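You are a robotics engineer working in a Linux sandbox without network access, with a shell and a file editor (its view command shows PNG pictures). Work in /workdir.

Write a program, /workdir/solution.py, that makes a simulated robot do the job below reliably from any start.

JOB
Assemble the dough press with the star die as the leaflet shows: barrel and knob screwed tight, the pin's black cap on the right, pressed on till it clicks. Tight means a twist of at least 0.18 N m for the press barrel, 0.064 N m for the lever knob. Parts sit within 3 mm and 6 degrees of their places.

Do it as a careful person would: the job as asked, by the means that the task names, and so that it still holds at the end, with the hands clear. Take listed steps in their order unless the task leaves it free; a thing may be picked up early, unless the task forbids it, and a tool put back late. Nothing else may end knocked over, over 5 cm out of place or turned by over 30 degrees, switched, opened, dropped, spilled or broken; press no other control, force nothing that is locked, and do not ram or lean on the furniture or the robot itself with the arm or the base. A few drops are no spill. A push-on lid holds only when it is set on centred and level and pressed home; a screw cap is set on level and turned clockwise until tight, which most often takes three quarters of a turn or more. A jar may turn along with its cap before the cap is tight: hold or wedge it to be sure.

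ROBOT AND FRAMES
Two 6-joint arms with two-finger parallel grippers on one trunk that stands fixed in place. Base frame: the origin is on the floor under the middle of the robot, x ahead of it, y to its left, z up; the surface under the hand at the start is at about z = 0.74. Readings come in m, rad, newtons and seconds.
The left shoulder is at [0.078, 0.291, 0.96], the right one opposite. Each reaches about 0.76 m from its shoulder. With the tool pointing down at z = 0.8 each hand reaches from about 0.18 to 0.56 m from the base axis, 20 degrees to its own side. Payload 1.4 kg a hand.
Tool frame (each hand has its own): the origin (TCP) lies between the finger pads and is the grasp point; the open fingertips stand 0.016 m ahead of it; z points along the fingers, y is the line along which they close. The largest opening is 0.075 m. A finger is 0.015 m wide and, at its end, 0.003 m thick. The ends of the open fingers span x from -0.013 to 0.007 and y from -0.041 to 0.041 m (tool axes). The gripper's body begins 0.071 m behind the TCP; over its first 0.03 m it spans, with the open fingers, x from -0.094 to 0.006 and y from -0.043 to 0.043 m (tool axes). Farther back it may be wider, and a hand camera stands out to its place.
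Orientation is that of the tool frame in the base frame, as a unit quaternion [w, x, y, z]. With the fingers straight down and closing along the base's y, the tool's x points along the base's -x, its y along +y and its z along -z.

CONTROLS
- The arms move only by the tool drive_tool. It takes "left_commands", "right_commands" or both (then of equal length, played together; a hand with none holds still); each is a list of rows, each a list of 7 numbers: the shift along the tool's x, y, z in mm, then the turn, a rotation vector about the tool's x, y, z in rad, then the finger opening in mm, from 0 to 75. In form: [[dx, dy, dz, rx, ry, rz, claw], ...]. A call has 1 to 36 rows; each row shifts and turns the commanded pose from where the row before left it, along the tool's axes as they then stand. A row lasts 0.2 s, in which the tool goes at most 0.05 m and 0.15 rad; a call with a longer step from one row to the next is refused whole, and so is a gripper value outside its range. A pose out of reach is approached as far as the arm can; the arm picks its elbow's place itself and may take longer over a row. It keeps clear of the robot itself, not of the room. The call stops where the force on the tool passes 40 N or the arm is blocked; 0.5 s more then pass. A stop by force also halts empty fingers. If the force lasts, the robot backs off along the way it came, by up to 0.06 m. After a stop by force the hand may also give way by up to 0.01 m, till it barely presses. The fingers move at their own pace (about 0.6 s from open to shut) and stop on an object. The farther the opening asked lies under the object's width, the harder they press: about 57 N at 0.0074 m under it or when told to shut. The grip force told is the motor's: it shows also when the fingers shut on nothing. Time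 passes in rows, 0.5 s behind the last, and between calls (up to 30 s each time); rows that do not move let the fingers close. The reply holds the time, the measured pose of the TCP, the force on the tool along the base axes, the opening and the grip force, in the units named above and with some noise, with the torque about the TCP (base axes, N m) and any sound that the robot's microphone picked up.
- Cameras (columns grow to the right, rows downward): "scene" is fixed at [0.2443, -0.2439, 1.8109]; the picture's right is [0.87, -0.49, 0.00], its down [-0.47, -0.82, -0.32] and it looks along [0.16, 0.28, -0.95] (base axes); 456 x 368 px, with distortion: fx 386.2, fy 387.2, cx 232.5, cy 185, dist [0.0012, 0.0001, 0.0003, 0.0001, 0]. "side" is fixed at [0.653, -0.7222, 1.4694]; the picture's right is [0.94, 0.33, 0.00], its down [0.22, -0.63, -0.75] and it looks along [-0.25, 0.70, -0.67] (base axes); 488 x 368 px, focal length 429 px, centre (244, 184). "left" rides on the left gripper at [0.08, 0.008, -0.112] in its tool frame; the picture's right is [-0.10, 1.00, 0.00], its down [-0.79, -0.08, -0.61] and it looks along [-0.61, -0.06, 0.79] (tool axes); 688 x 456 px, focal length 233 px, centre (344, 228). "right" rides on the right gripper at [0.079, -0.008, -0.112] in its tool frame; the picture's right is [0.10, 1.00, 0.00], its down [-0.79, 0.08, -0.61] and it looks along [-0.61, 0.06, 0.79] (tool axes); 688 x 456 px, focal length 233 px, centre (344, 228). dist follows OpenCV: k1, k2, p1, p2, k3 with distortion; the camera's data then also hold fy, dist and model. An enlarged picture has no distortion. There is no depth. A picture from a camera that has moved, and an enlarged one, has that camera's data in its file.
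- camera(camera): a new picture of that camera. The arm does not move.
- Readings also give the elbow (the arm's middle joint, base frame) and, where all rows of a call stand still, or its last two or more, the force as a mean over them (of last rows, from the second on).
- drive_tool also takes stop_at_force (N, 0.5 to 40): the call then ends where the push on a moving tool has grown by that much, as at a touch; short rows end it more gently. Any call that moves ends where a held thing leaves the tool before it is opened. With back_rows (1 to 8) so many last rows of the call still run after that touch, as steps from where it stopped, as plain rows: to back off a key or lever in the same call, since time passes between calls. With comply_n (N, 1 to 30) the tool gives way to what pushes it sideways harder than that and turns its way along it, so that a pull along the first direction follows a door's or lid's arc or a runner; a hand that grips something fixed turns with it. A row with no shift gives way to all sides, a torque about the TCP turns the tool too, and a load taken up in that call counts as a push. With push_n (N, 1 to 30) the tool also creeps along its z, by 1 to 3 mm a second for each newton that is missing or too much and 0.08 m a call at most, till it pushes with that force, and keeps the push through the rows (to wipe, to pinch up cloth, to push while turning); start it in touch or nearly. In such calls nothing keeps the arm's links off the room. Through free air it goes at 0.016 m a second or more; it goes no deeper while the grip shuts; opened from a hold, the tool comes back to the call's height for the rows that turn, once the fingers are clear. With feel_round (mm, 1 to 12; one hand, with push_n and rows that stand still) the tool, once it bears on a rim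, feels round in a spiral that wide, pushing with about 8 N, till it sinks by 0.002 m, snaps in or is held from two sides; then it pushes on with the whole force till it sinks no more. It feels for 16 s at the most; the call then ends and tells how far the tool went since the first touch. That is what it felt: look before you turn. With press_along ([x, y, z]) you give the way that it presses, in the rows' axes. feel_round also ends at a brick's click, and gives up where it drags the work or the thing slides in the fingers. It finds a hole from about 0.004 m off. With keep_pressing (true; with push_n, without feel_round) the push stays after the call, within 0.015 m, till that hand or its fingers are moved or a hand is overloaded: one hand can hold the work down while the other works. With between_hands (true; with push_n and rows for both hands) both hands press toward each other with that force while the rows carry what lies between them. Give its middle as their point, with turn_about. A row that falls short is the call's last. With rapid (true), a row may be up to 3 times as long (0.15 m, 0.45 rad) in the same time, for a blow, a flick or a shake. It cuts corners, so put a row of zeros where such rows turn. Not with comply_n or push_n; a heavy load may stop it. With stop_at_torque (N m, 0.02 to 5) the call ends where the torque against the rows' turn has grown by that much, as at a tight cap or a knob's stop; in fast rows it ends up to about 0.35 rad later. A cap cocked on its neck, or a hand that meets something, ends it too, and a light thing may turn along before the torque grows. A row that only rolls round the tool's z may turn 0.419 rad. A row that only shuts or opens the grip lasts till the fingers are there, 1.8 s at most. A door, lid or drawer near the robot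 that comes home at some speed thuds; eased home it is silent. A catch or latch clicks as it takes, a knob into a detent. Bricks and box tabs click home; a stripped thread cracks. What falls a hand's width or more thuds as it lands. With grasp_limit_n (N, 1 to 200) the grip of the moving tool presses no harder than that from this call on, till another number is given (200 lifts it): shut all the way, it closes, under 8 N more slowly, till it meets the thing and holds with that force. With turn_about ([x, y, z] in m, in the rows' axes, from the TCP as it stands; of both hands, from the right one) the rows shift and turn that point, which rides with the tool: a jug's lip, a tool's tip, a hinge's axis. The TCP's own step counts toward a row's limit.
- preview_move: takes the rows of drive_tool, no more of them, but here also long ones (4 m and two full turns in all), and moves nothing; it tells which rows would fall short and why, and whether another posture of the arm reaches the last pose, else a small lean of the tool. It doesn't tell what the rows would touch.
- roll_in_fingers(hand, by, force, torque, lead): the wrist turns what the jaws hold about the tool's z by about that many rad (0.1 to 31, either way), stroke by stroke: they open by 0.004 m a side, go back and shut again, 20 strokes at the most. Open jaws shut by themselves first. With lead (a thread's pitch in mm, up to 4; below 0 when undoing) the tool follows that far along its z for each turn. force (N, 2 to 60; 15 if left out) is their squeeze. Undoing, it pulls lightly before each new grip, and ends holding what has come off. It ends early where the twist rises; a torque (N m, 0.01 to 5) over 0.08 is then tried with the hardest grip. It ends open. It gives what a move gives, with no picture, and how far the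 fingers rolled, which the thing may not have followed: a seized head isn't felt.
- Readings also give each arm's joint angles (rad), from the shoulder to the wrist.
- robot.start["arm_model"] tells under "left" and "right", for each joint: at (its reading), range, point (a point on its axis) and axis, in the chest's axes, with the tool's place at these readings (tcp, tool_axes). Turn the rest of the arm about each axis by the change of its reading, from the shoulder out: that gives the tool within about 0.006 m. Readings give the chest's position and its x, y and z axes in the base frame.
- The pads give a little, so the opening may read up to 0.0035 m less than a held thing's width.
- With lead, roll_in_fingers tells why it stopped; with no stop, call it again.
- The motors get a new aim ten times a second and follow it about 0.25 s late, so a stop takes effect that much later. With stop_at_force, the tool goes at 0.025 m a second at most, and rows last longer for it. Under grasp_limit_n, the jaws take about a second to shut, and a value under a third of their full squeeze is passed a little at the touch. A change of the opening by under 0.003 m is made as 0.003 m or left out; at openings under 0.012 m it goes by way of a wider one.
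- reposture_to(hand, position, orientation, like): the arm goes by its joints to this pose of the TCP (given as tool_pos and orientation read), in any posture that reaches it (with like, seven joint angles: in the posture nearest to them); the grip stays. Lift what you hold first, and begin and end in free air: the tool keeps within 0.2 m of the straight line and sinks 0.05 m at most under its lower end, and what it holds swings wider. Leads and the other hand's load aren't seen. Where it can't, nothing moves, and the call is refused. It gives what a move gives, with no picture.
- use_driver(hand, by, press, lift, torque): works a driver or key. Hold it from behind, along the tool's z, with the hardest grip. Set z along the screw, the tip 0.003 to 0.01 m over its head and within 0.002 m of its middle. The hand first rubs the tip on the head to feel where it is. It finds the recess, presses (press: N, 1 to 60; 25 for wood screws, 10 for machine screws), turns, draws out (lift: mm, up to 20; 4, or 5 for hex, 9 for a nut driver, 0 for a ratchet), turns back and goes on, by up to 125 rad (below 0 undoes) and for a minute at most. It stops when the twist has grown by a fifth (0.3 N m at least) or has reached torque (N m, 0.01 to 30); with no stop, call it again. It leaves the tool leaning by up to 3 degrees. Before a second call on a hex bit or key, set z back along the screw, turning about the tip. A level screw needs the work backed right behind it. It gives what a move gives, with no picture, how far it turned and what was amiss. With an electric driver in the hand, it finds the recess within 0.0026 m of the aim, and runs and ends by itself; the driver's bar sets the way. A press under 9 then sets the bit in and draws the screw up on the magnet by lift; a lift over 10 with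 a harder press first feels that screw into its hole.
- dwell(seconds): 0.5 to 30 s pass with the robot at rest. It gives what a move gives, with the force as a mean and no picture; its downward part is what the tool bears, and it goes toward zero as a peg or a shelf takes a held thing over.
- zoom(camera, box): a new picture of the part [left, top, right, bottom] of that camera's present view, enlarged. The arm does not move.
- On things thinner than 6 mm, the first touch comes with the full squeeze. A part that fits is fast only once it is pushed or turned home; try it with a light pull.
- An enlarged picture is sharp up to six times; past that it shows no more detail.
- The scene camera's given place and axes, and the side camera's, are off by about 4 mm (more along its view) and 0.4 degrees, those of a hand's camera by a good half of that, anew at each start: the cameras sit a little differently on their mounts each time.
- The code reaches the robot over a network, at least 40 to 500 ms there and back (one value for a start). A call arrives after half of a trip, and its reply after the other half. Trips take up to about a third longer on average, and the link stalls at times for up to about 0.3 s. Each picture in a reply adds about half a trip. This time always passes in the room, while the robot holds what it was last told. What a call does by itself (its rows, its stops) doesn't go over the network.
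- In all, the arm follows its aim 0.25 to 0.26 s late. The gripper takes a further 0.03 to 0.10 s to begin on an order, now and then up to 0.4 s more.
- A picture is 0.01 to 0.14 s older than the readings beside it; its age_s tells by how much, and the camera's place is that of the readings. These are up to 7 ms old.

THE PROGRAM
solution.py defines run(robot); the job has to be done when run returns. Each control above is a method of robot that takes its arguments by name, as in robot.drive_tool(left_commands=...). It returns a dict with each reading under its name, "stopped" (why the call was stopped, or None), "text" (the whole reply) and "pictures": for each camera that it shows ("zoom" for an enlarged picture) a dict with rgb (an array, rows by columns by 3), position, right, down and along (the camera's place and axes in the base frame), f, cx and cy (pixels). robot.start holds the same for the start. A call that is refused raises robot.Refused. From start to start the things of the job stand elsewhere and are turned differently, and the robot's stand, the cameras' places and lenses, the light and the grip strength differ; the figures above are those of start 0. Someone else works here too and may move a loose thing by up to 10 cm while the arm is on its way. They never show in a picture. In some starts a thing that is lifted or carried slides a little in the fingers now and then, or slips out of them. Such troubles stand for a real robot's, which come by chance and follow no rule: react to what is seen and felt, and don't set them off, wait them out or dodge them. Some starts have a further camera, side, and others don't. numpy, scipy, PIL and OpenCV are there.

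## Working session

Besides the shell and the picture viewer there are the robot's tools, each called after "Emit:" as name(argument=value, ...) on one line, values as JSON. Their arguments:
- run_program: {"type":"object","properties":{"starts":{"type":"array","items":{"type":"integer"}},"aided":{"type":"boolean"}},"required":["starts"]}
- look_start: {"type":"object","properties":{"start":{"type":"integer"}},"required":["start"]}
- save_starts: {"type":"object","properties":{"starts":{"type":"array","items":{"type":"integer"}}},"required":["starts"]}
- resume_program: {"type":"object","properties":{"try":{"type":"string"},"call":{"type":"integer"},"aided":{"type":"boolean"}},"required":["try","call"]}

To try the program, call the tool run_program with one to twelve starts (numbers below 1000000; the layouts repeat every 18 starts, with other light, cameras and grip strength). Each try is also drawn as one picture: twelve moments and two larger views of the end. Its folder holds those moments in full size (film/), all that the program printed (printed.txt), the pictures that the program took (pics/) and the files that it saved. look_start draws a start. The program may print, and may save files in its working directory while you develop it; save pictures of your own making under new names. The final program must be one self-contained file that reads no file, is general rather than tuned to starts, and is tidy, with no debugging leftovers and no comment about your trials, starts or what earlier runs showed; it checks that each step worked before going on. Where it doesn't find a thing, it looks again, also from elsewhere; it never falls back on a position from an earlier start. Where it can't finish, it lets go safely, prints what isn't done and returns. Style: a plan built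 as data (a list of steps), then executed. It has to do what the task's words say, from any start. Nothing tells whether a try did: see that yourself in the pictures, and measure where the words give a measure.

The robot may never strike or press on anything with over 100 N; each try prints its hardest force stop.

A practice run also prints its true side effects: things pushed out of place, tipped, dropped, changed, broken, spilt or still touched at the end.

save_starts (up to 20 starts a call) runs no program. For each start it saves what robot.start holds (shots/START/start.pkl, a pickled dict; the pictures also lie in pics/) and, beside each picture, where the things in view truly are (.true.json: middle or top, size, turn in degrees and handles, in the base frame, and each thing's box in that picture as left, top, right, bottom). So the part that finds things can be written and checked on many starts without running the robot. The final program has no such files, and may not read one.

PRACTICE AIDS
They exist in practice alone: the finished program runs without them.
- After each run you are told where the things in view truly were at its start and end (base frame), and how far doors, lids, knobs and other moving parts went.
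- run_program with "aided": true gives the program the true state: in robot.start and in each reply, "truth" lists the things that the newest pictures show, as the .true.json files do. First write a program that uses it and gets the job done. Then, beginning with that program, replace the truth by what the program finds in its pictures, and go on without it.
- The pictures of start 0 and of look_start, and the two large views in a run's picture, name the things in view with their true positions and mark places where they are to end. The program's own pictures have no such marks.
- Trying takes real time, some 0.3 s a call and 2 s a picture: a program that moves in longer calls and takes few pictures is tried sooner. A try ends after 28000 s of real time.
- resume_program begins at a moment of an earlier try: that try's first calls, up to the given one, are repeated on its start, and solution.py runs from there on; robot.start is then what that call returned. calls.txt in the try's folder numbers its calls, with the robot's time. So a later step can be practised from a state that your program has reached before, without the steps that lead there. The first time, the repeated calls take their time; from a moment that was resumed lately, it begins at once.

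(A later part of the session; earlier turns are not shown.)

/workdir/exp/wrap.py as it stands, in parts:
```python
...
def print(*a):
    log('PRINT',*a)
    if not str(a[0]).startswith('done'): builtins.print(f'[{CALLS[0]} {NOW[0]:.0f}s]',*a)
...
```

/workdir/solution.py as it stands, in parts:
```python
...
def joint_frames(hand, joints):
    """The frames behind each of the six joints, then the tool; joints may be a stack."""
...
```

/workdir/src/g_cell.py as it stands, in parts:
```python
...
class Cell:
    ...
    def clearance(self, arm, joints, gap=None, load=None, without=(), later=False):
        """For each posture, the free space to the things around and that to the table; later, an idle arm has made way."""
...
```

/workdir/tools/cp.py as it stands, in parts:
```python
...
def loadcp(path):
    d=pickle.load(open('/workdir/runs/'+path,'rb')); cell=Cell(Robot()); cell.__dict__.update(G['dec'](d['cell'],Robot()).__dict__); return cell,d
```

```bash
cd /workdir; cat src/c_shapes.py src/e_vision.py
```

```text
# ---------------------------------------------------------------- shapes

ROOMY = 25.0


def along_line(a, b, step):
    n = max(int(np.linalg.norm(b - a) / step), 1)
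    return a + ((np.arange(n) + 0.5) / n)[:, None] * (b - a), np.tile(unit(b - a), (n, 1))


def along_circle(radius, step):
    n = max(int(2 * np.pi * radius / step), 12)
    a = (np.arange(n) + 0.5) * 2 * np.pi / n
    return radius * np.c_[np.cos(a), np.sin(a), 0 * a], np.c_[-np.sin(a), np.cos(a), 0 * a]


def points_as_balls(points, radius=0.0):
    return np.c_[points, np.full(len(points), radius)]


class Convex:
    """The hull of some corners; it hides and blocks things but has no edges to look for."""
    smooth = False

    def __init__(self, paint, corners):
        self.paint, self.corners = paint, np.array(corners, float)
        planes = ConvexHull(self.corners).equations
        self.planes = planes[np.unique(planes.round(4) + 0.0, axis=0, return_index=True)[1]]

    def hit(self, eye, rays):
        rate, height = rays @ self.planes[:, :3].T, self.planes[:, :3] @ eye + self.planes[:, 3]
        t = -height / np.where(np.abs(rate) < 1e-9, 1e-9, rate)
        enter, leave = np.where(rate < -1e-9, t, 0).max(1), np.where(rate < -1e-9, np.inf, t).min(1)
        return np.where(enter < leave, enter, np.inf)

    def distance(self, points):
        return (points @ self.planes[:, :3].T + self.planes[:, 3]).max(1)

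    def balls(self):
        return points_as_balls(self.corners)

    def edges(self, eye, step):
        return []


class Block(Convex):
    """A box with slightly rounded edges."""

    def __init__(self, paint, x, y, z, rounding=0.5, plain=False):
        self.paint, self.rounding, self.plain = paint, rounding, plain
        self.low, self.high = np.array([x, y, z], float).T
        self.corners = np.array(list(itertools.product(x, y, z)), float)
        self.planes = np.r_[np.c_[np.eye(3), -self.high], np.c_[-np.eye(3), self.low]]

    def distance(self, points):
        d = np.maximum(self.low - points, points - self.high)
        return np.linalg.norm(np.maximum(d, 0), axis=1) + np.minimum(d.max(1), 0)

    def balls(self):
        sides = [(a, b) for a, b in itertools.combinations(self.corners, 2) if (a != b).sum() == 1]
        return points_as_balls(np.concatenate([self.corners] + [along_line(a, b, 14)[0] for a, b in sides]))

    def edges(self, eye, step):
        out, core = [], (self.low + self.rounding, self.high - self.rounding)
        for k, i, j in itertools.product(range(3), (0, 1), (0, 1)) if not self.plain else ():
            u, v = (k + 1) % 3, (k + 2) % 3
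            a, outward = core[0].copy(), np.zeros(3)
            a[u], a[v], outward[u], outward[v] = core[i][u], core[j][v], 2 * i - 1, 2 * j - 1
            b = a.copy()
            b[k] = core[1][k]
            facing = (eye - a)[[u, v]] * outward[[u, v]] > 0
            if not facing.any():
                continue
            if not facing.all():
                across = np.cross(np.eye(3)[k], eye - a)
                outward = across * np.sign(across @ outward)
            points, tangents = along_line(a, b, step)
            out.append((points + self.rounding * unit(outward), tangents))
        return out


class Turned:
    """A body of revolution about its frame's z. The profile lists (radius, z); rims names those that show.

    A smooth one shows its rims only against the background.
    """

    def __init__(self, paint, profile, frame=None, rims=None, smooth=False):
        self.paint, self.profile, self.smooth = paint, np.array(profile, float), smooth
        self.frame = np.eye(4) if frame is None else frame
        self.back = invert(self.frame)
        self.rims = self.profile if rims is None else self.profile[list(rims)]
        self.spans = list(zip(self.profile, np.roll(self.profile, -1, 0)))
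        self.radius, self.z = self.profile[:, 0].max(), (self.profile[:, 1].min(), self.profile[:, 1].max())
        r = self.radius
        self.corners = carry(self.frame, list(itertools.product((-r, r), (-r, r), self.z)))

    def hit(self, eye, rays):
        o, d = carry(self.back, eye), rays @ self.back[:3, :3].T
        dd, od, oo = (d[:, :2] ** 2).sum(1), d[:, :2] @ o[:2], o[:2] @ o[:2]
        nearest = np.full(len(d), np.inf)
        with np.errstate(all="ignore"):
            for (r0, z0), (r1, z1) in self.spans:
                if z0 == z1:
                    t = (z0 - o[2]) / d[:, 2]
                    square = oo + 2 * od * t + dd * t * t
                    found = [(t, (square - r0 * r0) * (square - r1 * r1) <= 0)]
                else:
                    slope = (r1 - r0) / (z1 - z0)
                    r, dr = r0 + slope * (o[2] - z0), slope * d[:, 2]
                    a, b, c = dd - dr * dr, od - r * dr, oo - r * r
                    root = np.sqrt(b * b - a * c)
                    found = [(t, (o[2] + t * d[:, 2] - z0) * (o[2] + t * d[:, 2] - z1) <= 0)
                             for t in ((-b - root) / a, (-b + root) / a)]
                for t, within in found:
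                    nearest = np.where(within & (t > 0) & (t < nearest), t, nearest)
        return nearest

    def distance(self, points):
        p = carry(self.back, points)
        d = np.c_[np.hypot(p[:, 0], p[:, 1]) - self.radius, np.maximum(self.z[0] - p[:, 2], p[:, 2] - self.z[1])]
        return np.linalg.norm(np.maximum(d, 0), axis=1) + np.minimum(d.max(1), 0)

    def balls(self):
        heights = np.linspace(*self.z, 2 + int((self.z[1] - self.z[0]) / 20))
        return points_as_balls(carry(self.frame, np.concatenate([along_circle(self.radius, 12)[0] + z * EZ for z in heights])))

    def edges(self, eye, step):
        o, out = carry(self.back, eye), []
        for r, z in self.rims:
            if r > 0:
                points, tangents = along_circle(r, step)
                out.append((points + z * EZ, tangents))
        for (r0, z0), (r1, z1) in self.spans:
            if z1 - z0 < 2 or r0 == 0:
                continue
            cos = (r0 + (r1 - r0) / (z1 - z0) * (o[2] - z0)) / max(np.hypot(o[0], o[1]), 1e-6)
            for sign in (-1, 1) if abs(cos) < 1 else ():
                a = np.arctan2(o[1], o[0]) + sign * np.arccos(cos)
                radial = np.array([np.cos(a), np.sin(a), 0])
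                out.append(along_line(r0 * radial + z0 * EZ, r1 * radial + z1 * EZ, step))
        return [(carry(self.frame, p), t @ self.frame[:3, :3].T) for p, t in out]


class Body:
    """Shapes at a pose."""

    def __init__(self, shapes, at):
        self.shapes, self.at = shapes, at

    def corners(self):
        return carry(self.at, np.concatenate([shape.corners for shape in self.shapes]))

    def balls(self):
        return carry_balls(self.at, np.concatenate([shape.balls() for shape in self.shapes]))

    def gaps(self, balls):
        """The free space between each ball and the body, as far as it is small."""
        points, out = carry(invert(self.at), balls[:, :3]), np.full(len(balls), ROOMY)
        for shape in self.shapes:
            reach = balls[:, 3:] + ROOMY
            near = np.flatnonzero(((points > shape.corners.min(0) - reach) & (points < shape.corners.max(0) + reach)).all(1))
            if len(near):
                out[near] = np.minimum(out[near], shape.distance(points[near]) - balls[near, 3])
        return out


def carry_balls(at, balls):
    centres = carry(at, balls[:, :3])
    return np.concatenate([centres, np.broadcast_to(balls[:, 3:], centres.shape[:-1] + (1,))], -1)


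# ---------------------------------------------------------------- pictures

# Each paint as log(red / green), log(blue / green) and log brightness, all relative to the table top.
PAINTS = {"table": (0.0, 0.0, 0.0), "wood": (0.36, -0.5, -0.25), "white": (0.15, -0.11, 0.15),
          "rust": (0.78, -0.68, -0.8), "orange": (0.78, -0.9, -0.35), "yellow": (0.3, -1.4, -0.3),
          "green": (-0.55, -0.52, -0.8), "red": (1.22, -0.1, -0.75), "blue": (-0.55, 0.5, -0.65),
          "purple": (0.47, 0.55, -0.4), "black": (0.1, -0.05, -1.45), "steel": (0.15, -0.1, -0.3),
          "hand": (0.1, -0.05, -1.1)}
PAINT_INDEX = {name: i for i, name in enumerate(PAINTS)}
PAINT_VALUES = np.array(list(PAINTS.values()))
GREY = np.array([0.13, -0.09])


def colour_features(rgb):
    log = np.log(rgb + 8.0)
    return np.stack([log[..., 0] - log[..., 1], log[..., 2] - log[..., 1], log.mean(-1)], -1)


def likeness(features, paint, palest=0.35):
    """From 0 to 1: how well colours (relative to the table) agree with paints, which gloss pales and shade darkens."""
    tint, wanted = features[..., :2] - GREY, paint[..., :2] - GREY
    square = (wanted ** 2).sum(-1)
    share = np.clip((tint * wanted).sum(-1) / np.maximum(square, 1e-6), palest, 1.5)
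    off = ((tint - share[..., None] * wanted) ** 2).sum(-1) / (0.09 + 0.15 * share * np.sqrt(square)) ** 2
    light = features[..., 2] - np.clip(features[..., 2], paint[..., 2] - 1.0, np.maximum(paint[..., 2] + 0.45, -0.45))
    return np.exp(-0.5 * (off + (light / 0.3) ** 2))


class View:
    """A picture with its pinhole camera; at is the camera's pose (x right, y down, z along)."""

    def __init__(self, picture, table=None):
        self.rgb = picture["rgb"].astype(np.float32)
        axes = np.array([picture["right"], picture["down"], picture["along"]]).T
        self.at = pose(Rotation.from_matrix(axes).as_matrix(), 1000 * np.array(picture["position"]))
        self.f = np.array([picture["f"], picture.get("fy", picture["f"])])
        self.centre = np.array([picture["cx"], picture["cy"]]) - 0.5
        self.size = np.array(self.rgb.shape[1::-1])
        self.table = self.table_colour() if table is None else table

    def table_colour(self):
        pixels = self.pixels(list(itertools.product(range(240, 500, 8), range(-400, 400, 8), [TABLE_Z])))
        features = colour_features(self.sample(pixels[None, self.inside(pixels)])[0])
        features = features[features[:, 2] > np.percentile(features[:, 2], 80) - 0.5]
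        blueness = features[:, 1] - features[:, 0]
        return np.median(features[blueness > np.percentile(blueness, 30)], 0)

    @property
    def eye(self):
        return self.at[:3, 3]

    def pixels(self, points):
        p = carry(invert(self.at), points)
        return self.centre + self.f * p[..., :2] / np.maximum(p[..., 2:], 1.0)

    def rays(self, pixels):
        p = (np.asarray(pixels, float) - self.centre) / self.f
        return unit(np.concatenate([p, np.ones_like(p[..., :1])], -1)) @ self.at[:3, :3].T

    def at_height(self, pixels, z):
        rays = self.rays(pixels)
        return self.eye + rays * ((z - self.eye[2]) / np.minimum(rays[..., 2:], -1e-3))

    def inside(self, pixels, border=3):
        return ((pixels > border) & (pixels < self.size - 1 - border)).all(-1)

    def sample(self, pixels):
        return cv2.remap(self.rgb, pixels.astype(np.float32), None, cv2.INTER_LINEAR, borderMode=cv2.BORDER_REPLICATE)

    def features(self, rgb):
        return colour_features(rgb) - self.table

    def cast(self, bodies, pixels):
        """For each pixel the distance to the nearest of the bodies' shapes, that shape's number and its paint."""
        rays = self.rays(pixels)
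        depth, number, paint = np.full(len(rays), np.inf), np.full(len(rays), -1), np.zeros(len(rays), int)
        numbers = itertools.count()
        for body in bodies:
            eye, local = carry(invert(body.at), self.eye), rays @ body.at[:3, :3]
            for shape, index in zip(body.shapes, numbers):
                middle = shape.corners.mean(0)
                room = ((middle - eye) ** 2).sum() - ((shape.corners - middle) ** 2).sum(1).max()
                near = np.flatnonzero(local @ (middle - eye) > (np.sqrt(room) if room > 0 else -np.inf))
                if len(near):
                    t = shape.hit(eye, local[near])
                    first = near[t < depth[near]]
                    depth[first], number[first], paint[first] = t[t < depth[near]], index, PAINT_INDEX[shape.paint]
        return depth, number, paint

    def cover(self, body, others):
        """How well the picture has a body's colours where it should show, and the share of it that should."""
        pixels = self.pixels(body.corners())
        low, high = np.clip(pixels.min(0), -self.size, 2 * self.size), np.clip(pixels.max(0), -self.size, 2 * self.size)
        grid = np.stack(np.meshgrid(*np.linspace(low, high, 44).T), -1).reshape(-1, 2)
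        whole = (self.cast([body], grid)[1] >= 0).sum()
        _, number, paint = self.cast([body] + others, grid)
        shown = (number >= 0) & (number < len(body.shapes)) & self.inside(grid)
        if shown.sum() < 5:
            return 0.0, 0.0
        paint = paint[shown]
        likes = likeness(self.features(self.sample(grid[None, shown])[0]), PAINT_VALUES[paint])
        return float(np.average(likes, weights=(np.bincount(paint)[paint] + 3.0) ** -0.8)), shown.sum() / whole


def colourless_contrast(paints, inner, outer):
    """Before a wall or the leaflet, white parts stand out by their brightness alone, and steel by its dark rim."""
    lighter = (outer - inner)[..., 2] / 0.12
    contrast = np.abs(lighter) * (paints == PAINT_INDEX["white"])[:, None] + lighter * (paints == PAINT_INDEX["steel"])[:, None]
    return contrast * np.clip((outer[..., 0] - outer[..., 1] - 0.08) / 0.1, 0, 1)


class Outline:
    """The edges of a body that a view should show, and how strongly the picture has them at offsets beside."""

    def __init__(self, view, body, others, reach, spacing=4.0):
        eye = carry(invert(body.at), view.eye)
        step = max(spacing * np.linalg.norm(body.corners().mean(0) - view.eye) / view.f[0], 0.6)
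        points, tangents, owners = map(np.concatenate, zip(*[(p, t, np.full(len(p), i)) for i, shape in enumerate(body.shapes)
                                                             for p, t in shape.edges(eye, step)]))
        world = carry(body.at, points)
        pixels = view.pixels(world)
        normals = unit(view.pixels(carry(body.at, points + 0.1 * tangents)) - pixels)[:, ::-1] * [1, -1]
        keep = view.inside(pixels) & ((world - view.eye) @ view.at[:3, 2] > 20)
        points, tangents, world, pixels, normals, owners = (each[keep] for each in (points, tangents, world, pixels, normals, owners))
        depth, number, paint = (found.reshape(3, -1) for found in
                                view.cast([body] + others, np.concatenate([pixels + k * normals for k in (-2.5, 0, 2.5)])))
        ahead, own = np.linalg.norm(world - view.eye, axis=1) - depth, number == owners
        convex, smooth, steel = np.array([(isinstance(shape, Convex), shape.smooth, shape.paint == "steel")
                                          for shape in body.shapes])[owners].T
        keep = ((ahead[1] < 1.0) | (own[1] & convex)) & ((ahead < 6) | own).all(0) & own.any(0) & ~(smooth & own.all(0))
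        self.view, self.reach = view, reach
        self.points, self.pixels, self.normals = points[keep], pixels[keep], normals[keep]
        self.paints = paint[[0, 2]][:, keep]
        # The gleam along a steel shaft mimics its sides, whereas the rims of its end can be trusted.
        steel, end = steel[keep], (steel & (np.abs(tangents[:, 2]) < 0.5))[keep]
        self.by_brightness = (self.paints[0] == self.paints[1]) | end
        self.worth = np.where(end, 1.5, np.where(self.by_brightness | steel, 0.3, 1.0))
        self.scores, self.offsets = self.search() if keep.any() else np.zeros((2, 0, 2 * reach + 1))

    def search(self):
        steps = np.arange(-self.reach - 3, self.reach + 4)
        line = self.pixels[:, None] + steps[:, None] * self.normals[:, None]
        tangents = self.normals[:, None, ::-1] * [1, -1]
        rgb = np.mean([self.view.sample(line + k * tangents) for k in (-2, -1, 0, 1, 2)], 0)
        slope = np.linalg.norm(rgb[:, 2:] - rgb[:, :-2], axis=2)
        before, peak, after = slope[:, 1:-3], slope[:, 2:-2], slope[:, 3:-1]
        offsets = steps[3:-3] + np.clip(0.5 * (after - before) / np.maximum(2 * peak - before - after, 1e-3), -0.5, 0.5)
        features = self.view.features(0.5 * (rgb[:, 1:] + rgb[:, :-1]))
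        a, b = features[:, :-5], features[:, 5:]
        paint_a, paint_b = PAINT_VALUES[self.paints][:, :, None]
        fits = [np.where((index == 0)[:, None], np.maximum(likeness(f, p), 0.7 * (1 - likeness(f, other))), likeness(f, p, 0.2))
                for index, f, p, other in ((self.paints[0], a, paint_a, paint_b), (self.paints[1], b, paint_b, paint_a))]
        wanted = paint_b - paint_a
        wanted[..., 2] *= np.where(np.linalg.norm(wanted[..., :2], axis=-1) < 0.45, 0.2, 0.0)
        change = ((b - a) * [1, 1, 0.3] * unit(wanted)).sum(2) / (0.05 + 0.15 * np.linalg.norm(wanted, axis=-1))
        for own, beyond, inner, outer in ((*self.paints, a, b), (*self.paints[::-1], b, a)):
            change = np.maximum(change, colourless_contrast(own, inner, outer) * (beyond == 0)[:, None])
        contrast = np.where(self.by_brightness[:, None], np.abs(b - a)[..., 2] / 0.08, change)
        scores = (0.25 + 0.75 * np.sqrt(fits[0] * fits[1])) * np.clip(contrast, 0, 1) * peak / (peak + 5)
        scores *= peak / np.maximum(cv2.dilate(peak, np.ones((1, 7))), 1e-3)
        return scores * (peak >= before) * (peak > after) * self.view.inside(line[:, 3:-3], 1), offsets

    def moved(self, at):
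        """How far the edges lie from where they were sought if the body is at this pose."""
        return ((self.view.pixels(carry(at, self.points)) - self.pixels) * self.normals).sum(1)

    def rates(self, at, modes):
        base = self.moved(at)
        return np.stack([(self.moved(at @ step_pose(0.01 * mode)) - base) * 100 for mode in modes], 1)

    def nearest(self, moved, width):
        gaps = self.offsets - moved[:, None]
        merit = self.scores * np.exp(-0.5 * (gaps / width) ** 2)
        best = np.arange(len(gaps)), merit.argmax(1)
        return gaps[best], merit[best]


def freedom(shifts, turns, frame=None):
    """Ways a body may be off, one row for each: shifts (mm) and turns (degrees) about a frame given in the body's."""
    frame = np.eye(4) if frame is None else frame
    sizes = np.r_[np.broadcast_to(shifts, 3), np.broadcast_to(turns, 3) * DEG]
    return np.array([1000 * step_between(np.eye(4), frame @ step_pose(0.001 * row) @ invert(frame))
                     for row in np.diag(sizes) if row.any()])


def on_its_support(body, shifts, turns):
    """The freedom of a body that stays on the level surface under it."""
    return freedom((shifts, shifts, 0), (0, 0, turns), invert(body.at) @ shift(*body.corners().mean(0)))


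def around(bodies, margin):
    corners = np.concatenate([body.corners() for body in bodies])
    return np.concatenate([corners + step for step in margin * np.r_[np.eye(3), -np.eye(3)]])


class Fit:
    """The pose at which a body's edges best meet those in some views."""

    def __init__(self, views, body, modes, others=(), search=True):
        self.views, self.shapes, self.modes, self.others = views, body.shapes, modes, list(others)
        self.guess, self.amounts, self.support, self.count = body.at, np.zeros(len(modes)), 0.0, 0
        self.covariance = np.eye(len(modes))
        if search:
            self.search()
        for reach, widths in ((8, (4, 3, 2, 2)), (5, (2, 1.5, 1.2, 1, 1))):
            self.refine(reach, widths)
        self.cover, self.shown = views[0].cover(Body(self.shapes, self.at), self.others)
        self.merit = self.support * self.cover ** 0.5
        self.good = self.support > 0.42 and self.count > 15 and self.cover > (0.4 if self.support < 0.7 else 0.25)
        self.likely = self.good or self.count > 15 and (self.support > 0.65 or self.support > 0.3 and self.cover > 0.6)

    @property
    def at(self):
        return self.guess @ step_pose(self.amounts @ self.modes)

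    @property
    def remaining(self):
        return self.modes.T @ self.covariance @ self.modes

    def outlines(self, reach, spacing=4.0):
        found = [Outline(view, Body(self.shapes, self.at), self.others, reach, spacing) for view in self.views]
        return [o for o in found if len(o.points) > 3]

    def search(self):
        """Tries many poses within the body's freedom, in rounds that close in on the best."""
        rng = np.random.default_rng(0)
        for spread in (1.0, 0.4):
            outlines = self.outlines(36, 6.0)
            if not outlines:
                return
            rates = np.concatenate([o.rates(self.at, self.modes) for o in outlines])
            scores = np.concatenate([o.scores * o.worth[:, None] for o in outlines]).astype(np.float32)
            scores = np.pad(scores, ((0, 0), (12, 12)))
            tries, typical = np.zeros((1, len(self.modes))), np.sqrt((rates ** 2).sum(1).mean())
            for size in spread * np.array([1.0, 0.4, 0.15]):
                blur = float(np.clip(0.2 * size * typical, 1.2, 4.0))
                soft = cv2.GaussianBlur(scores, (0, 1), blur) * blur * 2.5
                tries = np.r_[tries, tries[rng.integers(len(tries), size=1500)] + size * rng.normal(size=(1500, len(self.modes)))]
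                columns = np.clip(np.rint(tries @ rates.T).astype(int) + 48, 0, 96)
                merit = np.minimum(soft, 0.8)[np.arange(len(soft)), columns].mean(1)
                tries = tries[np.argsort(0.004 * ((tries + self.amounts) ** 2).sum(1) - merit)[:12]]
            self.amounts = self.amounts + tries[0]

    def refine(self, reach, widths):
        outlines = self.outlines(reach)
        if not outlines:
            self.support = 0.0
            return
        rates = np.concatenate([o.rates(self.at, self.modes) for o in outlines])
        worth = np.concatenate([o.worth for o in outlines])
        for width in widths:
            gaps, merit = map(np.concatenate, zip(*[o.nearest(o.moved(self.at), width) for o in outlines]))
            weights = merit * worth / (1.5 * width) ** 2
            self.covariance = np.linalg.inv(rates.T @ (rates * weights[:, None]) + np.eye(len(self.modes)))
            self.amounts = self.amounts + self.covariance @ (rates.T @ (weights * gaps) - self.amounts)
        self.support, self.count = float(np.average(np.minimum(merit / 0.4, 1), weights=worth)), len(worth)
```

```bash
cd /workdir; cat exp/wrap.py exp/drop.py tools/dev.sh tools/lg.sh tools/build.py; ls tools exp; cat tools/fake.py
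```

```text
import pickle, time, os, sys, traceback, builtins
from PIL import Image
np.set_printoptions(precision=2,suppress=True,linewidth=200)
LOG=open('log.txt','w')
NOW=[0.0]; CALLS=[0]; TRUTH={}; NPIC=[0]; CPU0=time.process_time()
def log(*a): builtins.print(f'[{CALLS[0]} {NOW[0]:.0f}s]',*a,file=LOG,flush=True)
def print(*a):
    log('PRINT',*a)
    if not str(a[0]).startswith('done'): builtins.print(f'[{CALLS[0]} {NOW[0]:.0f}s]',*a)
def v6(v): return (np.array(v)*[1,1,1,1/DEG,1/DEG,1/DEG]).round(1)
NAMES={'stand':'press stand','dish':'catch dish','die':'star die','barrel':'press barrel','piston':'press piston','lever':'press lever','block':'pin block','cap':'pin cap','knob':'lever knob','pin':'pivot pin','noodle die':'noodle die'}
class Spy:
    def __init__(s,r):
        s.r=r; s.start=r.start; s.Refused=r.Refused; s.take(r.start)
    def take(s,rep):
        if 'time_s' in rep: NOW[0]=rep['time_s']
        for t in rep.get('truth') or []:
            old=TRUTH.get(t['name']); TRUTH[t['name']]=t
            if old and 'centre' in t:
                d=1000*np.linalg.norm(np.subtract(t['centre'],old['centre'])); held=[NAMES.get(a.part) for a in CELL[0].arms.values()] if CELL else []
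                if d>4 and t['name'] not in held: log('  TRUE-MOVE',t['name'],f'{d:.0f} mm to',(1000*np.array(t['centre'])).round(),'tilt',t.get('tilt'))
    def __getattr__(s,n):
        f=getattr(s.r,n)
        def call(**k):
            CALLS[0]+=1; rep=f(**k); s.take(rep)
            if rep.get('stopped'): log('STOP',n,rep['stopped'][:140])
            for line in rep.get('text','').split('\n'):
                if n not in('camera','zoom') and not line.startswith(('left','right','time','chest','truth','stopped in','stops so far')) and line.strip(): log('  text:',line[:200])
            if n=='drive_tool':
                builtins.print(CALLS[0],{x:y for x,y in k.items() if 'commands' not in x},*[f"{h} n{len(k[h+'_commands'])} claw {k[h+'_commands'][-1][6]:.0f} pos {1000*np.array(rep[h+'_tool_pos'])} F {np.array(rep[h+'_force'])} T {np.array(rep[h+'_torque'])} gap {1000*rep[h+'_finger_gap']:.1f} grip {rep[h+'_grasp_force']}" for h in SIDES if h+'_commands' in k],file=MOVES,flush=True)
            return rep
        return call
MOVES=open('moves.txt','w'); CELL=[]
def draw(view,body,others):
    im=view.rgb.clip(0,255).astype(np.uint8)
    o=Outline(view,body,list(others),4,4.0)
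    if len(o.points):
        g,m=o.nearest(np.zeros(len(o.points)),1.5)
        for p,mm,w in zip(o.pixels,m,o.worth):
            cv2.circle(im,tuple(np.rint(p*16).astype(int)),14,((0,255,0) if w==1 else (0,255,255)) if mm>0.25 else (255,0,255),-1,cv2.LINE_AA,4)
    return im
os.makedirs('fits',exist_ok=True); NFIT=[0]
def shape_name(shapes):
    for n,sh in SHAPES.items():
        if sh is shapes: return n
        if len(shapes)==1 and shapes[0] is sh[-1]: return n+'-'
    return ('hand',float(shapes[-2].corners[:,1].min()*2))
_fit=Fit.__init__
def fit_init(s,views,body,modes,others=(),*a,**k):
    _fit(s,views,body,modes,others,*a,**k)
    name=shape_name(body.shapes); NFIT[0]+=1; tag=f'{NFIT[0]:04d}_{name}'.replace(' ','_')
    log('     fit',tag,'ok ' if s.good else 'BAD',f'sup {s.support:.2f} cov {s.cover:.2f} n {s.count} f {views[0].f[0]:.0f}','moved',v6(step_between(body.at,s.at)),'sd',v6(np.sqrt(np.diag(s.remaining))),sys._getframe(1).f_code.co_name)
    v=views[0]
    pickle.dump(dict(call=getattr(v,'call',None),at=v.at,f=v.f,centre=v.centre,table=v.table,name=name,guess=body.at,modes=modes,result=s.at,others=[(shape_name(o.shapes),o.at) for o in others]),open(f'fits/{tag}.pkl','wb'))
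Fit.__init__=fit_init
_picture=Cell.picture
def picture(s,*a,**k):
    v=_picture(s,*a,**k); v.call=CALLS[0]; return v
Cell.picture=picture; BASE=[0]
def brief(x):
    if isinstance(x,Arm): return x.hand
    if isinstance(x,(str,int,bool)) or x is None: return str(x)
    if isinstance(x,(float,np.floating)): return f'{x:.2f}'
    if isinstance(x,np.ndarray): return str(v6(np.r_[x[:3,3],rotvec(x)])) if x.shape==(4,4) else str(x.round(1)) if x.size<7 else '..'
    if isinstance(x,tuple): return '('+', '.join(map(brief,x))+')'
    if isinstance(x,Haul): return f'<{x.name} {x.arm.hand} hold {x.hold} mark {x.mark:.2f} rest {None if x.rest is None else x.rest[:3,3].round()}>'
    return '' if isinstance(x,Cell) else '..'
DEPTH=[0]
def trace(name,args=True):
    f=globals()[name]
    def g(*a,**k):
        DEPTH[0]+=1
        try: r=f(*a,**k)
        finally: DEPTH[0]-=1
        extra=''
        if name in('slide','wiggle'): extra='off '+str(carry(invert(a[2])@a[1].tool,a[1].tip).round(1))
        if name=='stroke': extra=f'T {a[1].torque} angle {r[0]/DEG:.0f}'
        log(' '*DEPTH[0],name,*[brief(x) for x in a if not(isinstance(x,np.ndarray) and x.shape==(4,4))],'->',brief(r),extra); return r
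    globals()[name]=g
for _n in TRACED if 'TRACED' in globals() else 'plan_haul pick put_down carry_stand start_cap squeeze survey enter bottom slide wiggle inspect nudge hold_post advance_pin touch_pin stroke_plan stroke see_threaded look_from make_room'.split():
    if _n in globals(): trace(_n)
_tr=Trouble.__init__
def tr_init(s,*a):
    _tr(s,*a); log('TROUBLE',a[0],'<'.join(f.name for f in traceback.extract_stack()[-2::-1] if f.name not in('g','step','run','planned') and f.name[0] not in '_<'))
    if CELL: save(CELL[0],-1,'tp')
Trouble.__init__=tr_init
def enc(x):
    if isinstance(x,Spy): return ('spy',)
    if isinstance(x,Calibration) and enc.cal: return ('cal',)
    if isinstance(x,list) and x and any(x is s for s in SHAPES.values()): return ('shapes',shape_name(x))
    if type(x).__name__ in globals() and type(x).__module__==Cell.__module__:
        if isinstance(x,Calibration): enc.cal=True
        return ('obj',type(x).__name__,{k:enc(v) for k,v in vars(x).items()})
    if isinstance(x,dict): return ('dict',{k:enc(v) for k,v in x.items()})
    if isinstance(x,list): return ('list',[enc(v) for v in x])
    return ('raw',x)
def dec(t,spy):
    if t[0]=='spy': return spy
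    if t[0]=='cal': return dec.cal
    if t[0]=='shapes': return SHAPES[t[1]]
    if t[0]=='dict': return {k:dec(v,spy) for k,v in t[1].items()}
    if t[0]=='list': return [dec(v,spy) for v in t[1]]
    if t[0]=='raw': return t[1]
    c=globals()[t[1]]; o=c.__new__(c)
    if t[1]=='Calibration': dec.cal=o
    o.__dict__.update({k:dec(v,spy) for k,v in t[2].items()}); return o
def save(cell,i,tag='cp'):
    enc.cal=False
    pickle.dump(dict(cell=enc(cell),calls=CALLS[0],step=i,truth=TRUTH),open(f'{tag}_{CALLS[0]}.pkl','wb'))
def true_report(cell):
    s=TRUTH.get('press stand')
    if not s: return
    S=on_table(*1000*np.array(s['centre'][:2]),s['yaw']*DEG)
    log('  true stand',placing(S)*[1,1,1/DEG],'believed',placing(cell.stand)*[1,1,1/DEG],*[f"{n} {carry(invert(S),1000*np.array(TRUTH[NAMES[n]]['centre'])).round(1)}" for n in list(cell.mounted)[-2:] if NAMES[n] in TRUTH])
_run=run
def run(robot):
    spy=Spy(robot); skip=set(); _Cell=Cell.__init__
    if RESUME:
        d=pickle.load(open(RESUME,'rb')); spy.start=pickle.load(open(os.path.dirname(RESUME)+'/start.pkl','rb')); CALLS[0]=d['calls']; TRUTH.update(d['truth']); skip=set(range(d['step']))
    pickle.dump(spy.start,open('start.pkl','wb'))
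    def init(s,r):
        _Cell(s,r); CELL.append(s)
        if RESUME: s.__dict__.update(dec(d['cell'],spy).__dict__)
    Cell.__init__=init
    for i,entry in enumerate(PLAN):
        def step(cell,i=i,action=entry[2],**o):
            if i in skip or i>LAST and i<len(PLAN)-1: return skip.discard(i)
            log('STEP',i,PLAN[i][0],f'cpu {time.process_time()-CPU0:.0f}'); save(cell,i)
            action(cell,**o); true_report(cell)
        PLAN[i]=(*entry[:2],step,*entry[3:])
    try: _run(spy)
    except Exception:
        log(traceback.format_exc()); builtins.print(traceback.format_exc()[-900:])
    builtins.print('end',CALLS[0],f'{NOW[0]:.0f}s cpu {time.process_time()-CPU0:.0f}')
# dev only: drop each part once in mid travel, then take pictures of it
DROP=[None]; RNG=np.random.default_rng(int(os.getcwd().split('start')[-1]) if 'start' in os.getcwd() else 0)
_go=Cell.go
def go(s,arm,goal):
    if not (DROP[0] and arm.part==DROP[0]): return _go(s,arm,goal)
    DROP[0]=None; arm.exit=None
    path=eased(arm.hand,s.route(arm,arm.joints,goal),38.0); aims=arm.paced(arm.lead(path)[0])
    k=int(RNG.integers(2,max(min(len(aims)-2,11),3))); aims=aims[:k+2]; rows=arm.rows(aims)
    for r in rows[k:]: r[6]=min(arm.gap+14,75.0)
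    arm.claw=rows[-1][6]; s.take_in(s.robot.drive_tool(**{arm.hand+'_commands':rows})); arm.aim=aims[-1]
    log('INJECTED DROP',arm.part,'at',arm.tool[:3,3].round()); arm.part,arm.load=None,None
    raise Trouble('dropped')
Cell.go=go
FETCH={'dish':lambda c:fetch(c,'dish',shift(0,-68,BASE_TOP),35*EZ),'die':lambda c:fetch(c,'die',SEATS['die'],31*EZ),'barrel':lambda c:fetch(c,'barrel',SEATS['barrel']@shift(z=6.8),32*EZ),
 'piston':lambda c:fetch(c,'piston',SEATS['piston'],69*EZ),'lever':lambda c:fetch(c,'lever',SEATS['lever']@shift(y=-4),45*EZ),'pin':lambda c:fetch(c,'pin',shift(-3)@SEATS['pin'],-66*EX,hand='left'),
 'cap':lambda c:fetch(c,'cap',shift(3)@SEATS['cap'],28*EX,hand='right'),'knob':lambda c:fetch(c,'knob',SEATS['knob']@shift(z=4),30*EZ,sweep=8)}
NDROP=[0]
def dumpview(v): return dict(rgb=v.rgb.astype(np.uint8),at=v.at,f=v.f,centre=v.centre,table=v.table)
def drop_test(cell,name):
  for rep in range(3 if name in('knob','cap') else 1):
    DROP[0]=name
    try: FETCH[name](cell)
    except Trouble: pass
    get_free(cell)
    if DROP[0]:
        DROP[0]=None; empty_hands(cell); return
    cell.robot.dwell(seconds=1.5)
    TRUTH.pop(NAMES[name],None); survey(cell,['stand']); t=TRUTH.get(NAMES[name])
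    print('DROPPED',name,t and (t['centre'],t['yaw'],t['tilt']),'found' if name in cell.loose else 'not found')
    if not t: return
    off=cell.stand[:3,3]-np.r_[1000*np.array(TRUTH['press stand']['centre'][:2]),740]; c=1000*np.array(t['centre'])+off
    ball=[Body([Block('white',*[(-r,r) for r in [500*max(t['size'])]*3])],shift(*c))]
    whole=cell.picture('scene'); views=[whole,cell.picture('scene',whole,around(ball,30),5.0)]
    for arm in cell.arms.values():
        tools,joints=viewpoints(cell,arm,c,(70,110))
        if not len(tools): continue
        eyes=(tools@arm.mount)[:,:3,3]; taken=[np.median(eyes,0)]
        for choose in (np.argmin,np.argmax):
            i=choose(cdist(eyes,taken).min(1)); taken.append(eyes[i])
            with suppress(Trouble):
                approach(cell,arm,tools[i]); arm.exit=None; v=cell.look(arm,ball,15); v.hand=(arm.hand,arm.tool,arm.gap); views.append(v)
        park(cell,arm)
    NDROP[0]+=1; enc.cal=False
    pickle.dump(dict(name=name,truth=t,centre=c,cell=enc(cell),views=[dumpview(v)|{'hand':getattr(v,'hand',None)} for v in views]),open(f'drop_{NDROP[0]}_{name}.pkl','wb'))
    if t['tilt']>5:
        cell.loose.pop(name,None) if name in('cap','knob','dish','die','lever') else None
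        return
PLAN[4:-1]=[('drop '+n,None,drop_test,dict(name=n)) for n in ('knob','cap','lever','piston','die','dish','pin','barrel')]
TRIES=2
#!/bin/bash
# dev.sh LAST [checkpoint]
cd /workdir; r=None; [ -n "$2" ] && r="'/workdir/runs/$2'"
echo "LAST=$1; RESUME=$r" > /tmp/opts.py
python3 tools/build.py /tmp/opts.py exp/wrap.py && cd /tmp && python3 -c "import sys; sys.path.insert(0,'/workdir'); sys.dont_write_bytecode=True; import solution"
#!/bin/bash
# lg.sh run from to [f]   log between calls; with f also good fits
awk -v a=$2 -v b=$3 '{n=substr($1,2)+0; if(n>=a&&n<=b) print}' /workdir/runs/$1/log.txt | if [ -z "$4" ]; then grep -v -E "fit [0-9]+_[a-z_-]+ ok|locate$"; else grep -v "locate$" | sed -E 's/ sd \[[^]]*\]//'; fi | grep -v "PRINT done" | sed -E 's/ +/ /g; s/\[ /[/g; s/ \]/]/g; s/ -> None//' | cut -c1-190
import sys,glob
# build.py [extra files...]  -> solution.py ; "only=abc" limits the parts
only=[a[5:] for a in sys.argv[1:] if a.startswith('only=')]
out=[a[4:] for a in sys.argv[1:] if a.startswith('out=')]
parts=sorted(glob.glob('/workdir/src/?_*.py'))
if only: parts=[p for p in parts if p.split('/')[-1][0] in only[0]]
txt=''.join(open(p).read() for p in parts)
for f in sys.argv[1:]:
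    if '=' not in f: txt+='\n\n'+open(f).read()
open(out[0] if out else '/workdir/solution.py','w').write(txt)
exp:
base.py
calib.py
dev.py
drop.py
e1.py
e10.py
e11.py
e12.py
e2.py
e3.py
e4.py
e5.py
e6.py
e7.py
e8.py
e9.py
steps.py
wrap.py

tools:
am.py
bp.py
build.py
cp.py
dev.sh
dims.pkl
ed.py
err.pkl
fake.py
fv.py
lay.py
lay2.py
lg.sh
lib.py
m1.py
m2.py
m3.py
m4.py
m5.py
m6.py
m7.py
mont.py
ortho.py
py
r1.py
r2.py
raw.py
refit.py
rf.py
t1.py
t10.py
t11.py
t12.py
t13.py
t14.py
t15.py
t16.py
t17.py
t18.py
t19.py
t2.py
t3.py
t4.py
t5.py
t6.py
t7.py
t8.py
t9.py
top.py
# offline dry run of the plan with a perfect robot
from bp import *
import sys,time,traceback
import lib
G=vars(lib)
START=pickle.load(open('/workdir/shots/0/start.pkl','rb'))
class Robot:
    start=START
    class Refused(Exception): pass
ROWS=[0]; LOG=[]
def note(*a): LOG.append(' '.join(map(str,a)))
def drive(self,aims,**o):
    if not all(np.isfinite(p).all() and joint_room(p).min()>-0.15 for p in aims.values()): raise Trouble("a move leads out of reach")
    n=0
    for arm,p in aims.items():
        p=arm.paced(p); n=max(n,len(p)); arm.aim=p[-1]
        if 'stop_at_torque' in o:
            self.strokes+=1
            if self.strokes>9: arm.aim=arm.joints; return 'torque'
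        arm.joints=p[-1]; arm.gap=arm.claw if arm.claw>0 else (self.width if self.width else 0)
    ROWS[0]+=n+3
    if len(aims)==2: self.heard+='heard: snap'
def set_claw(self,arm,claw,**o):
    arm.claw=claw; arm.gap=claw if claw>0 else self.width; ROWS[0]+=6
Cell.drive=drive; Cell.set_claw=set_claw; Cell.width=0; Cell.strokes=0
Lag.at=lambda s,signs: np.zeros(6)*signs
Arm.strain=lambda s,*a,**k: np.zeros(6)
Cell.look=lambda s,*a,**k: None
Cell.see_stand=lambda s,arm,view=None: s.stand
Cell.see_loose=lambda s,arm,name,doubt=5: s.loose[name]
def see_mounted(s,arm,name,stand,view=None,looser=0):
    if name in('barrel','knob') and s.strokes>6: s.mounted[name]=seat_of(s,name)
    return True
Cell.see_mounted=see_mounted
Cell.see_load=lambda s,arm: True
G['holds_width']=lambda arm,w: np.array([True])
class FScan:
    def __init__(s,cell,arm=None): pass
    def update(s): pass
    def map_backdrop(s): pass
    def map_clutter(s): pass
G['Scan']=FScan
def wrap_fn(name,fmt):
    f=G[name]
    def g(*a,**k):
        t=time.time(); r=f(*a,**k); note('  ',name,fmt(r,*a,**k),f'{time.time()-t:.1f}s'); return r
    G[name]=g
wrap_fn('plan_haul',lambda r,cell,name,seat=None,rests=None: r and f'{name} {r.arm.hand} hold {r.hold} mark {r.mark:.2f} rest {None if r.rest is None else r.rest[:3,3].round()}')
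wrap_fn('carry_stand',lambda r,cell,arm,hold,path: f'{arm.hand} hold {hold} {path[0]*[1,1,1/DEG]} -> {path[-1]*[1,1,1/DEG]}')
wrap_fn('stand_routes',lambda r,cell,plan: r and f'{r[0][0]:.1f} {r[0][2]}')
wrap_fn('stroke_plan',lambda r,cell,name: r and f'{name} {r[0].hand} {r[2]/DEG:.0f}')
_st=G['screw_tight']
_route=Cell.route
def route(s,arm,start,goal):
    t=time.time(); r=_route(s,arm,start,goal)
    if time.time()-t>1.5: note('   route',arm.hand,r is not None and len(r),f'{time.time()-t:.1f}s')
    return r
Cell.route=route
def make(n):
    d=pickle.load(open(f'/workdir/view/lay{n}.pkl','rb')); cell=Cell(Robot())
    cell.calibration.set_stand(d['stand'],1); cell.lost_stand=False; cell.loose=dict(d['loose']); cell.backdrop.foot=d['foot']; cell.inland=d['inland']
    cell.clutter=[Body([Convex('white',c)],np.eye(4)) for c in d['clutter']]
    return cell
def dry(n,verbose=True):
    cell=make(n); LOG.clear(); ROWS[0]=0; t0=time.time(); bad=[]
    for words,part,action,options in PLAN:
        for tr in range(4):
            cell.troubles=tr; t=time.time(); r0=ROWS[0]
            if action is _st: cell.strokes=0
            try:
                if tr: recover(cell,last)
                action(cell,**options); note('done',words[:30],f'{time.time()-t:.1f}s cpu {0.2*(ROWS[0]-r0):.0f}s'); break
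            except Trouble as e:
                last=e; tb=traceback.extract_tb(e.__traceback__); note('TROUBLE',words[:30],e,'<'.join(f.name for f in tb[::-1])); bad.append(LOG[-1])
        else:
            bad.append('GAVE UP'); break
    print('LAYOUT',n,f'cpu {time.time()-t0:.0f}s move {0.2*ROWS[0]:.0f}s stand',placing(cell.stand)*[1,1,1/DEG], 'carries',sum('carry_stand' in l for l in LOG),'rests',sum('plan_haul' in l and 'None' not in l for l in LOG),flush=True)
    print('\n'.join(LOG if verbose else bad),flush=True)
    return cell
if __name__=='__main__':
    for a in sys.argv[1:]:
        if a!='-q': dry(int(a),'-q' not in sys.argv)
```

```bash
cd /workdir; awk '$1>=26 && $1<=52' runs/033_start0/moves.txt | cut -c1-200; tools/lg.sh 033_start0 20 60; sed -n 30,45p runs/033_start0/calls.txt | cut -c1-250; grep -h "leant" runs/*/log.txt | cut -c1-220; grep -l "leant" runs/*/log.txt runs/*/printed.txt; ls runs/033_start0
```

```text
26 {} left n12 claw 75 pos [345.7 -26.5 923.9] F [-1.3  3.2 -0.2] T [-0.01  0.01 -0.01] gap 75.0 grip 0.0
28 {} left n24 claw 75 pos [484.6 245.  921.7] F [ 1.5 -0.5  0. ] T [ 0.03  0.02 -0.01] gap 75.0 grip 0.1
30 {} left n14 claw 75 pos [ 113.1  179.5 1009.6] F [ 0.6 -0.4  1.8] T [-0.01  0.05 -0.02] gap 75.0 grip 0.0
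31 {} right n14 claw 75 pos [445.7  25.8 893.6] F [-1.7 -1.1  1.2] T [ 0.    0.05 -0.07] gap 75.0 grip 0.1
33 {} right n11 claw 75 pos [444.2 -90.1 914.6] F [1.  0.3 0.2] T [-0.04  0.08 -0.06] gap 75.0 grip 0.0
35 {} right n19 claw 75 pos [346.8  75.7 915.6] F [ 0.8 -3.5 -0.5] T [ 0.   -0.02  0.04] gap 75.0 grip 0.0
39 {} right n15 claw 75 pos [ 237.5 -340.3 1016.9] F [ 0.9 -0.5  0.5] T [-0.03  0.01 -0.01] gap 75.0 grip 0.0
40 {} left n15 claw 54 pos [447.1 -79.7 824.6] F [-2.2  2.5  0.6] T [ 0.02  0.   -0.03] gap 54.0 grip 0.1
42 {} left n4 claw 54 pos [448.3 -82.1 791.2] F [-0.2  0.1  0.2] T [0.04 0.04 0.01] gap 54.0 grip 0.2
43 {} left n7 claw 54 pos [447.7 -79.4 774.9] F [ 0.3 -0.7 -0.1] T [0.02 0.04 0.02] gap 54.0 grip 0.1
44 {} left n3 claw 54 pos [447.2 -80.2 775.1] F [-0.8  2.1 -0.3] T [0.02 0.01 0.  ] gap 54.0 grip 0.1
45 {} left n3 claw 54 pos [452.2 -83.3 780.2] F [ 0.   0.  -0.2] T [ 0.02  0.02 -0.03] gap 54.0 grip 0.1
46 {} left n4 claw 54 pos [446.5 -79.7 773.1] F [-0.1  1.1  0.2] T [-0.03 -0.02  0.03] gap 54.0 grip 0.0
48 {} left n4 claw 54 pos [449.9 -85.8 778.9] F [-0.7  0.6 -1.1] T [-0.01 -0.02 -0.02] gap 54.0 grip 0.0
49 {} left n4 claw 54 pos [447.7 -83.6 776.7] F [ 0.7 -0.9 -0.3] T [ 0.01 -0.05 -0.01] gap 54.0 grip 0.2
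51 {'grasp_limit_n': 30.0} left n1 claw 0 pos [447.9 -83.4 776.9] F [ 1.3 -0.7 -0.1] T [-0.05  0.02 -0.03] gap 32.8 grip 28.0
52 {} left n5 claw 0 pos [444.9 -79.2 814.8] F [-0.4  0.  -0.3] T [ 0.   -0.04  0.02] gap 32.8 grip 28.0
[23 7s] true stand [488. 72. -90.] believed [492.72 75.07 -90.06]
[23 7s] STEP 1 measure the hands against the stand cpu 3
[35 47s] text: the right forearm leant on something, up to 5 N
[36 47s] true stand [488. 72. -90.] believed [492.37 74.96 -89.7]
[36 47s] STEP 2 find the parts cpu 4
[36 47s] true stand [488. 72. -90.] believed [492.37 74.96 -89.7]
[36 47s] STEP 3 set the stand where both hands reach it cpu 4
[37 47s] true stand [488. 72. -90.] believed [492.37 74.96 -89.7]
[37 47s] STEP 4 drop knob cpu 4
[38 47s] plan_haul knob .. -> <knob left hold 3 mark 0.71 rest None> 
[39 52s] text: the right forearm leant on something, up to 4 N
[53 73s] pick <knob left hold 3 mark 0.71 rest None> 
[54 76s] TRUE-MOVE noodle die 4 mm to [325. -153. 747.] tilt 0
[54 76s] INJECTED DROP knob at [434. 36. 942.]
[54 76s] TROUBLE dropped go<travel<approach<fetch<drop_test
30 34.6 s drive_tool
31 38.2 s drive_tool
32 38.5 s zoom
33 41.8 s drive_tool
34 42.0 s zoom
35 46.9 s drive_tool
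36 47.2 s zoom
37 47.8 s camera
38 48.2 s camera
39 52.3 s drive_tool
40 56.1 s drive_tool
41 56.4 s zoom
42 58.1 s drive_tool
43 60.5 s drive_tool
44 61.9 s drive_tool
45 63.3 s drive_tool
[35 47s]   text: the right forearm leant on something, up to 5 N
[39 52s]   text: the right forearm leant on something, up to 4 N
[297 546s]   text: the right wrist leant on something, up to 6 N
runs/033_start0/log.txt
runs/033_start11/log.txt
calls.txt
cp_0.pkl
cp_102.pkl
cp_133.pkl
cp_160.pkl
cp_196.pkl
cp_226.pkl
cp_23.pkl
cp_260.pkl
cp_273.pkl
cp_36.pkl
cp_37.pkl
cp_75.pkl
drop_1_knob.pkl
drop_2_lever.pkl
drop_3_die.pkl
drop_4_dish.pkl
drop_5_pin.pkl
film
film.png
fits
log.txt
moves.txt
pics
printed.txt
solution.py
start.pkl
tp_113.pkl
tp_157.pkl
tp_174.pkl
tp_211.pkl
tp_240.pkl
tp_270.pkl
tp_54.pkl
tp_98.pkl
```

```bash
cd /workdir; ls runs/033_start0/pics | head -40; cat > tools/t20.py <<'E'
from cp import *
for r in ['033_start0/cp_36.pkl']:
    cell,d=loadcp(r)
    for arm in cell.arms.values():
        print(arm.hand,arm.joints,arm.aim,arm.aim-arm.joints)
        for f in joint_frames(arm.hand,arm.joints): print(f[:3,3].round())
        print(cell.clearance(arm,arm.joints))
E
tools/py t20.py; awk '$1>=290 && $1<=300' runs/033_start11/moves.txt | cut -c1-200; awk '$1>=140 && $1<=160' runs/033_start7/moves.txt | cut -c1-200; cat tools/cp.py
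```

```text
000_left.json
000_left.png
000_right.json
000_right.png
000_scene.json
000_scene.png
000_side.json
000_side.png
004_scene.json
004_scene.png
005_zoom.json
005_zoom.png
006_zoom.json
006_zoom.png
007_zoom.json
007_zoom.png
008_zoom.json
008_zoom.png
009_zoom.json
009_zoom.png
010_zoom.json
010_zoom.png
011_zoom.json
011_zoom.png
012_zoom.json
012_zoom.png
013_zoom.json
013_zoom.png
014_zoom.json
014_zoom.png
016_zoom.json
016_zoom.png
017_zoom.json
017_zoom.png
018_zoom.json
018_zoom.png
019_zoom.json
019_zoom.png
020_zoom.json
020_zoom.png
left [-1.16 -0.37  0.43  1.52  0.   -0.01] [-1.16 -0.37  0.44  1.51  0.01 -0.01] [-0.01 -0.    0.01 -0.01  0.   -0.01]
[ 60. 300. 960.]
[ 68. 282. 960.]
[  29.  370. 1206.]
[ 129.  143. 1251.]
[ 128.  143. 1177.]
[ 128.  143. 1177.]
[ 110.  185. 1012.]
(array([-10.92]), array([254.88]))
right [ 1.1   0.55 -0.09  0.74 -0.75  1.09] [ 1.14  0.57 -0.12  0.77 -0.79  1.14] [ 0.04  0.02 -0.03  0.02 -0.04  0.05]
[  60. -300.  960.]
[  69. -282.  960.]
[ 132. -159. 1185.]
[ 243.   60. 1130.]
[ 256.   84. 1061.]
[ 256.   84. 1061.]
[347.  76. 916.]
(array([-10.92]), array([160.97]))
293 {} right n18 claw 64 pos [ 591.1 -133.   844.7] F [-3.5 -1.4  0.3] T [-0.01  0.01 -0.06] gap 62.8 grip 0.1
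295 {} right n14 claw 64 pos [567.5 -70.4 826.7] F [ 2.   0.8 -0.3] T [-0.02  0.03  0.01] gap 62.8 grip 0.0
297 {} right n18 claw 64 pos [ 299.6 -356.2 1001.7] F [ 1.1 -0.5  1.4] T [-0.01  0.    0.  ] gap 62.8 grip 0.1
298 {} left n13 claw 48 pos [ 231.3  334.6 1010.1] F [ 0.1 -0.5 -0.3] T [0.02 0.01 0.02] gap 48.4 grip 0.1
299 {} right n7 claw 64 pos [ 297.4 -355.5  998.9] F [1.9 0.7 0.9] T [0. 0. 0.] gap 62.8 grip 0.0
142 {} left n21 claw 42 pos [386.7 316.9 817.5] F [-1.1 -0.3  1.2] T [0.03 0.02 0.  ] gap 41.7 grip 0.1
144 {} left n17 claw 42 pos [407.8 342.7 866.2] F [-1.7 -0.4 -0.4] T [-0.01  0.    0.01] gap 41.7 grip 0.0
146 {} left n9 claw 42 pos [ 227.7  334.9 1009.7] F [0.9 0.  0.3] T [0.01 0.02 0.  ] gap 41.7 grip 0.1
147 {} right n17 claw 48 pos [342.  274.5 824.2] F [-1.5 -2.8  0.2] T [-0.02  0.    0.04] gap 48.0 grip 0.1
149 {} right n12 claw 48 pos [319.2 306.8 824.4] F [-0.5 -2.7  0.7] T [ 0.03 -0.01 -0.02] gap 48.0 grip 0.1
151 {} right n25 claw 48 pos [ 236.1 -335.4 1023.5] F [1.1 0.4 0.9] T [-0.03 -0.01  0.01] gap 48.0 grip 0.0
153 {} left n18 claw 50 pos [ 438.  -120.1  858.4] F [-2.4  1.6 -0.3] T [ 0.01  0.01 -0.02] gap 49.5 grip 0.0
155 {} left n4 claw 50 pos [ 436.6 -121.4  826.2] F [ 0.9  0.6 -0.1] T [0.03 0.   0.  ] gap 49.5 grip 0.1
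156 {} left n7 claw 50 pos [ 435.2 -122.1  810.8] F [-0.2  0.8 -0.1] T [-0.02  0.03  0.  ] gap 49.5 grip 0.1
157 {} left n3 claw 50 pos [ 437.1 -122.   809.9] F [-0.7  0.  -0.1] T [ 0.03  0.03 -0.02] gap 49.5 grip 0.1
158 {} left n3 claw 50 pos [ 437.  -123.1  811.4] F [ 1.1 -2.  -1. ] T [ 0.04 -0.02  0.04] gap 49.5 grip 0.1
160 {'grasp_limit_n': 30.0} left n1 claw 0 pos [ 436.5 -123.4  811.5] F [ 1.5 -0.7  0.3] T [-0.01 -0.03  0.  ] gap 22.6 grip 26.6
# load a checkpoint into the offline harness
from fake import *
import re
src=open('/workdir/exp/wrap.py').read()
exec(src[src.index('def dec('):src.index('def save(')],G)
def loadcp(path):
    d=pickle.load(open('/workdir/runs/'+path,'rb')); cell=Cell(Robot()); cell.__dict__.update(G['dec'](d['cell'],Robot()).__dict__); return cell,d
```

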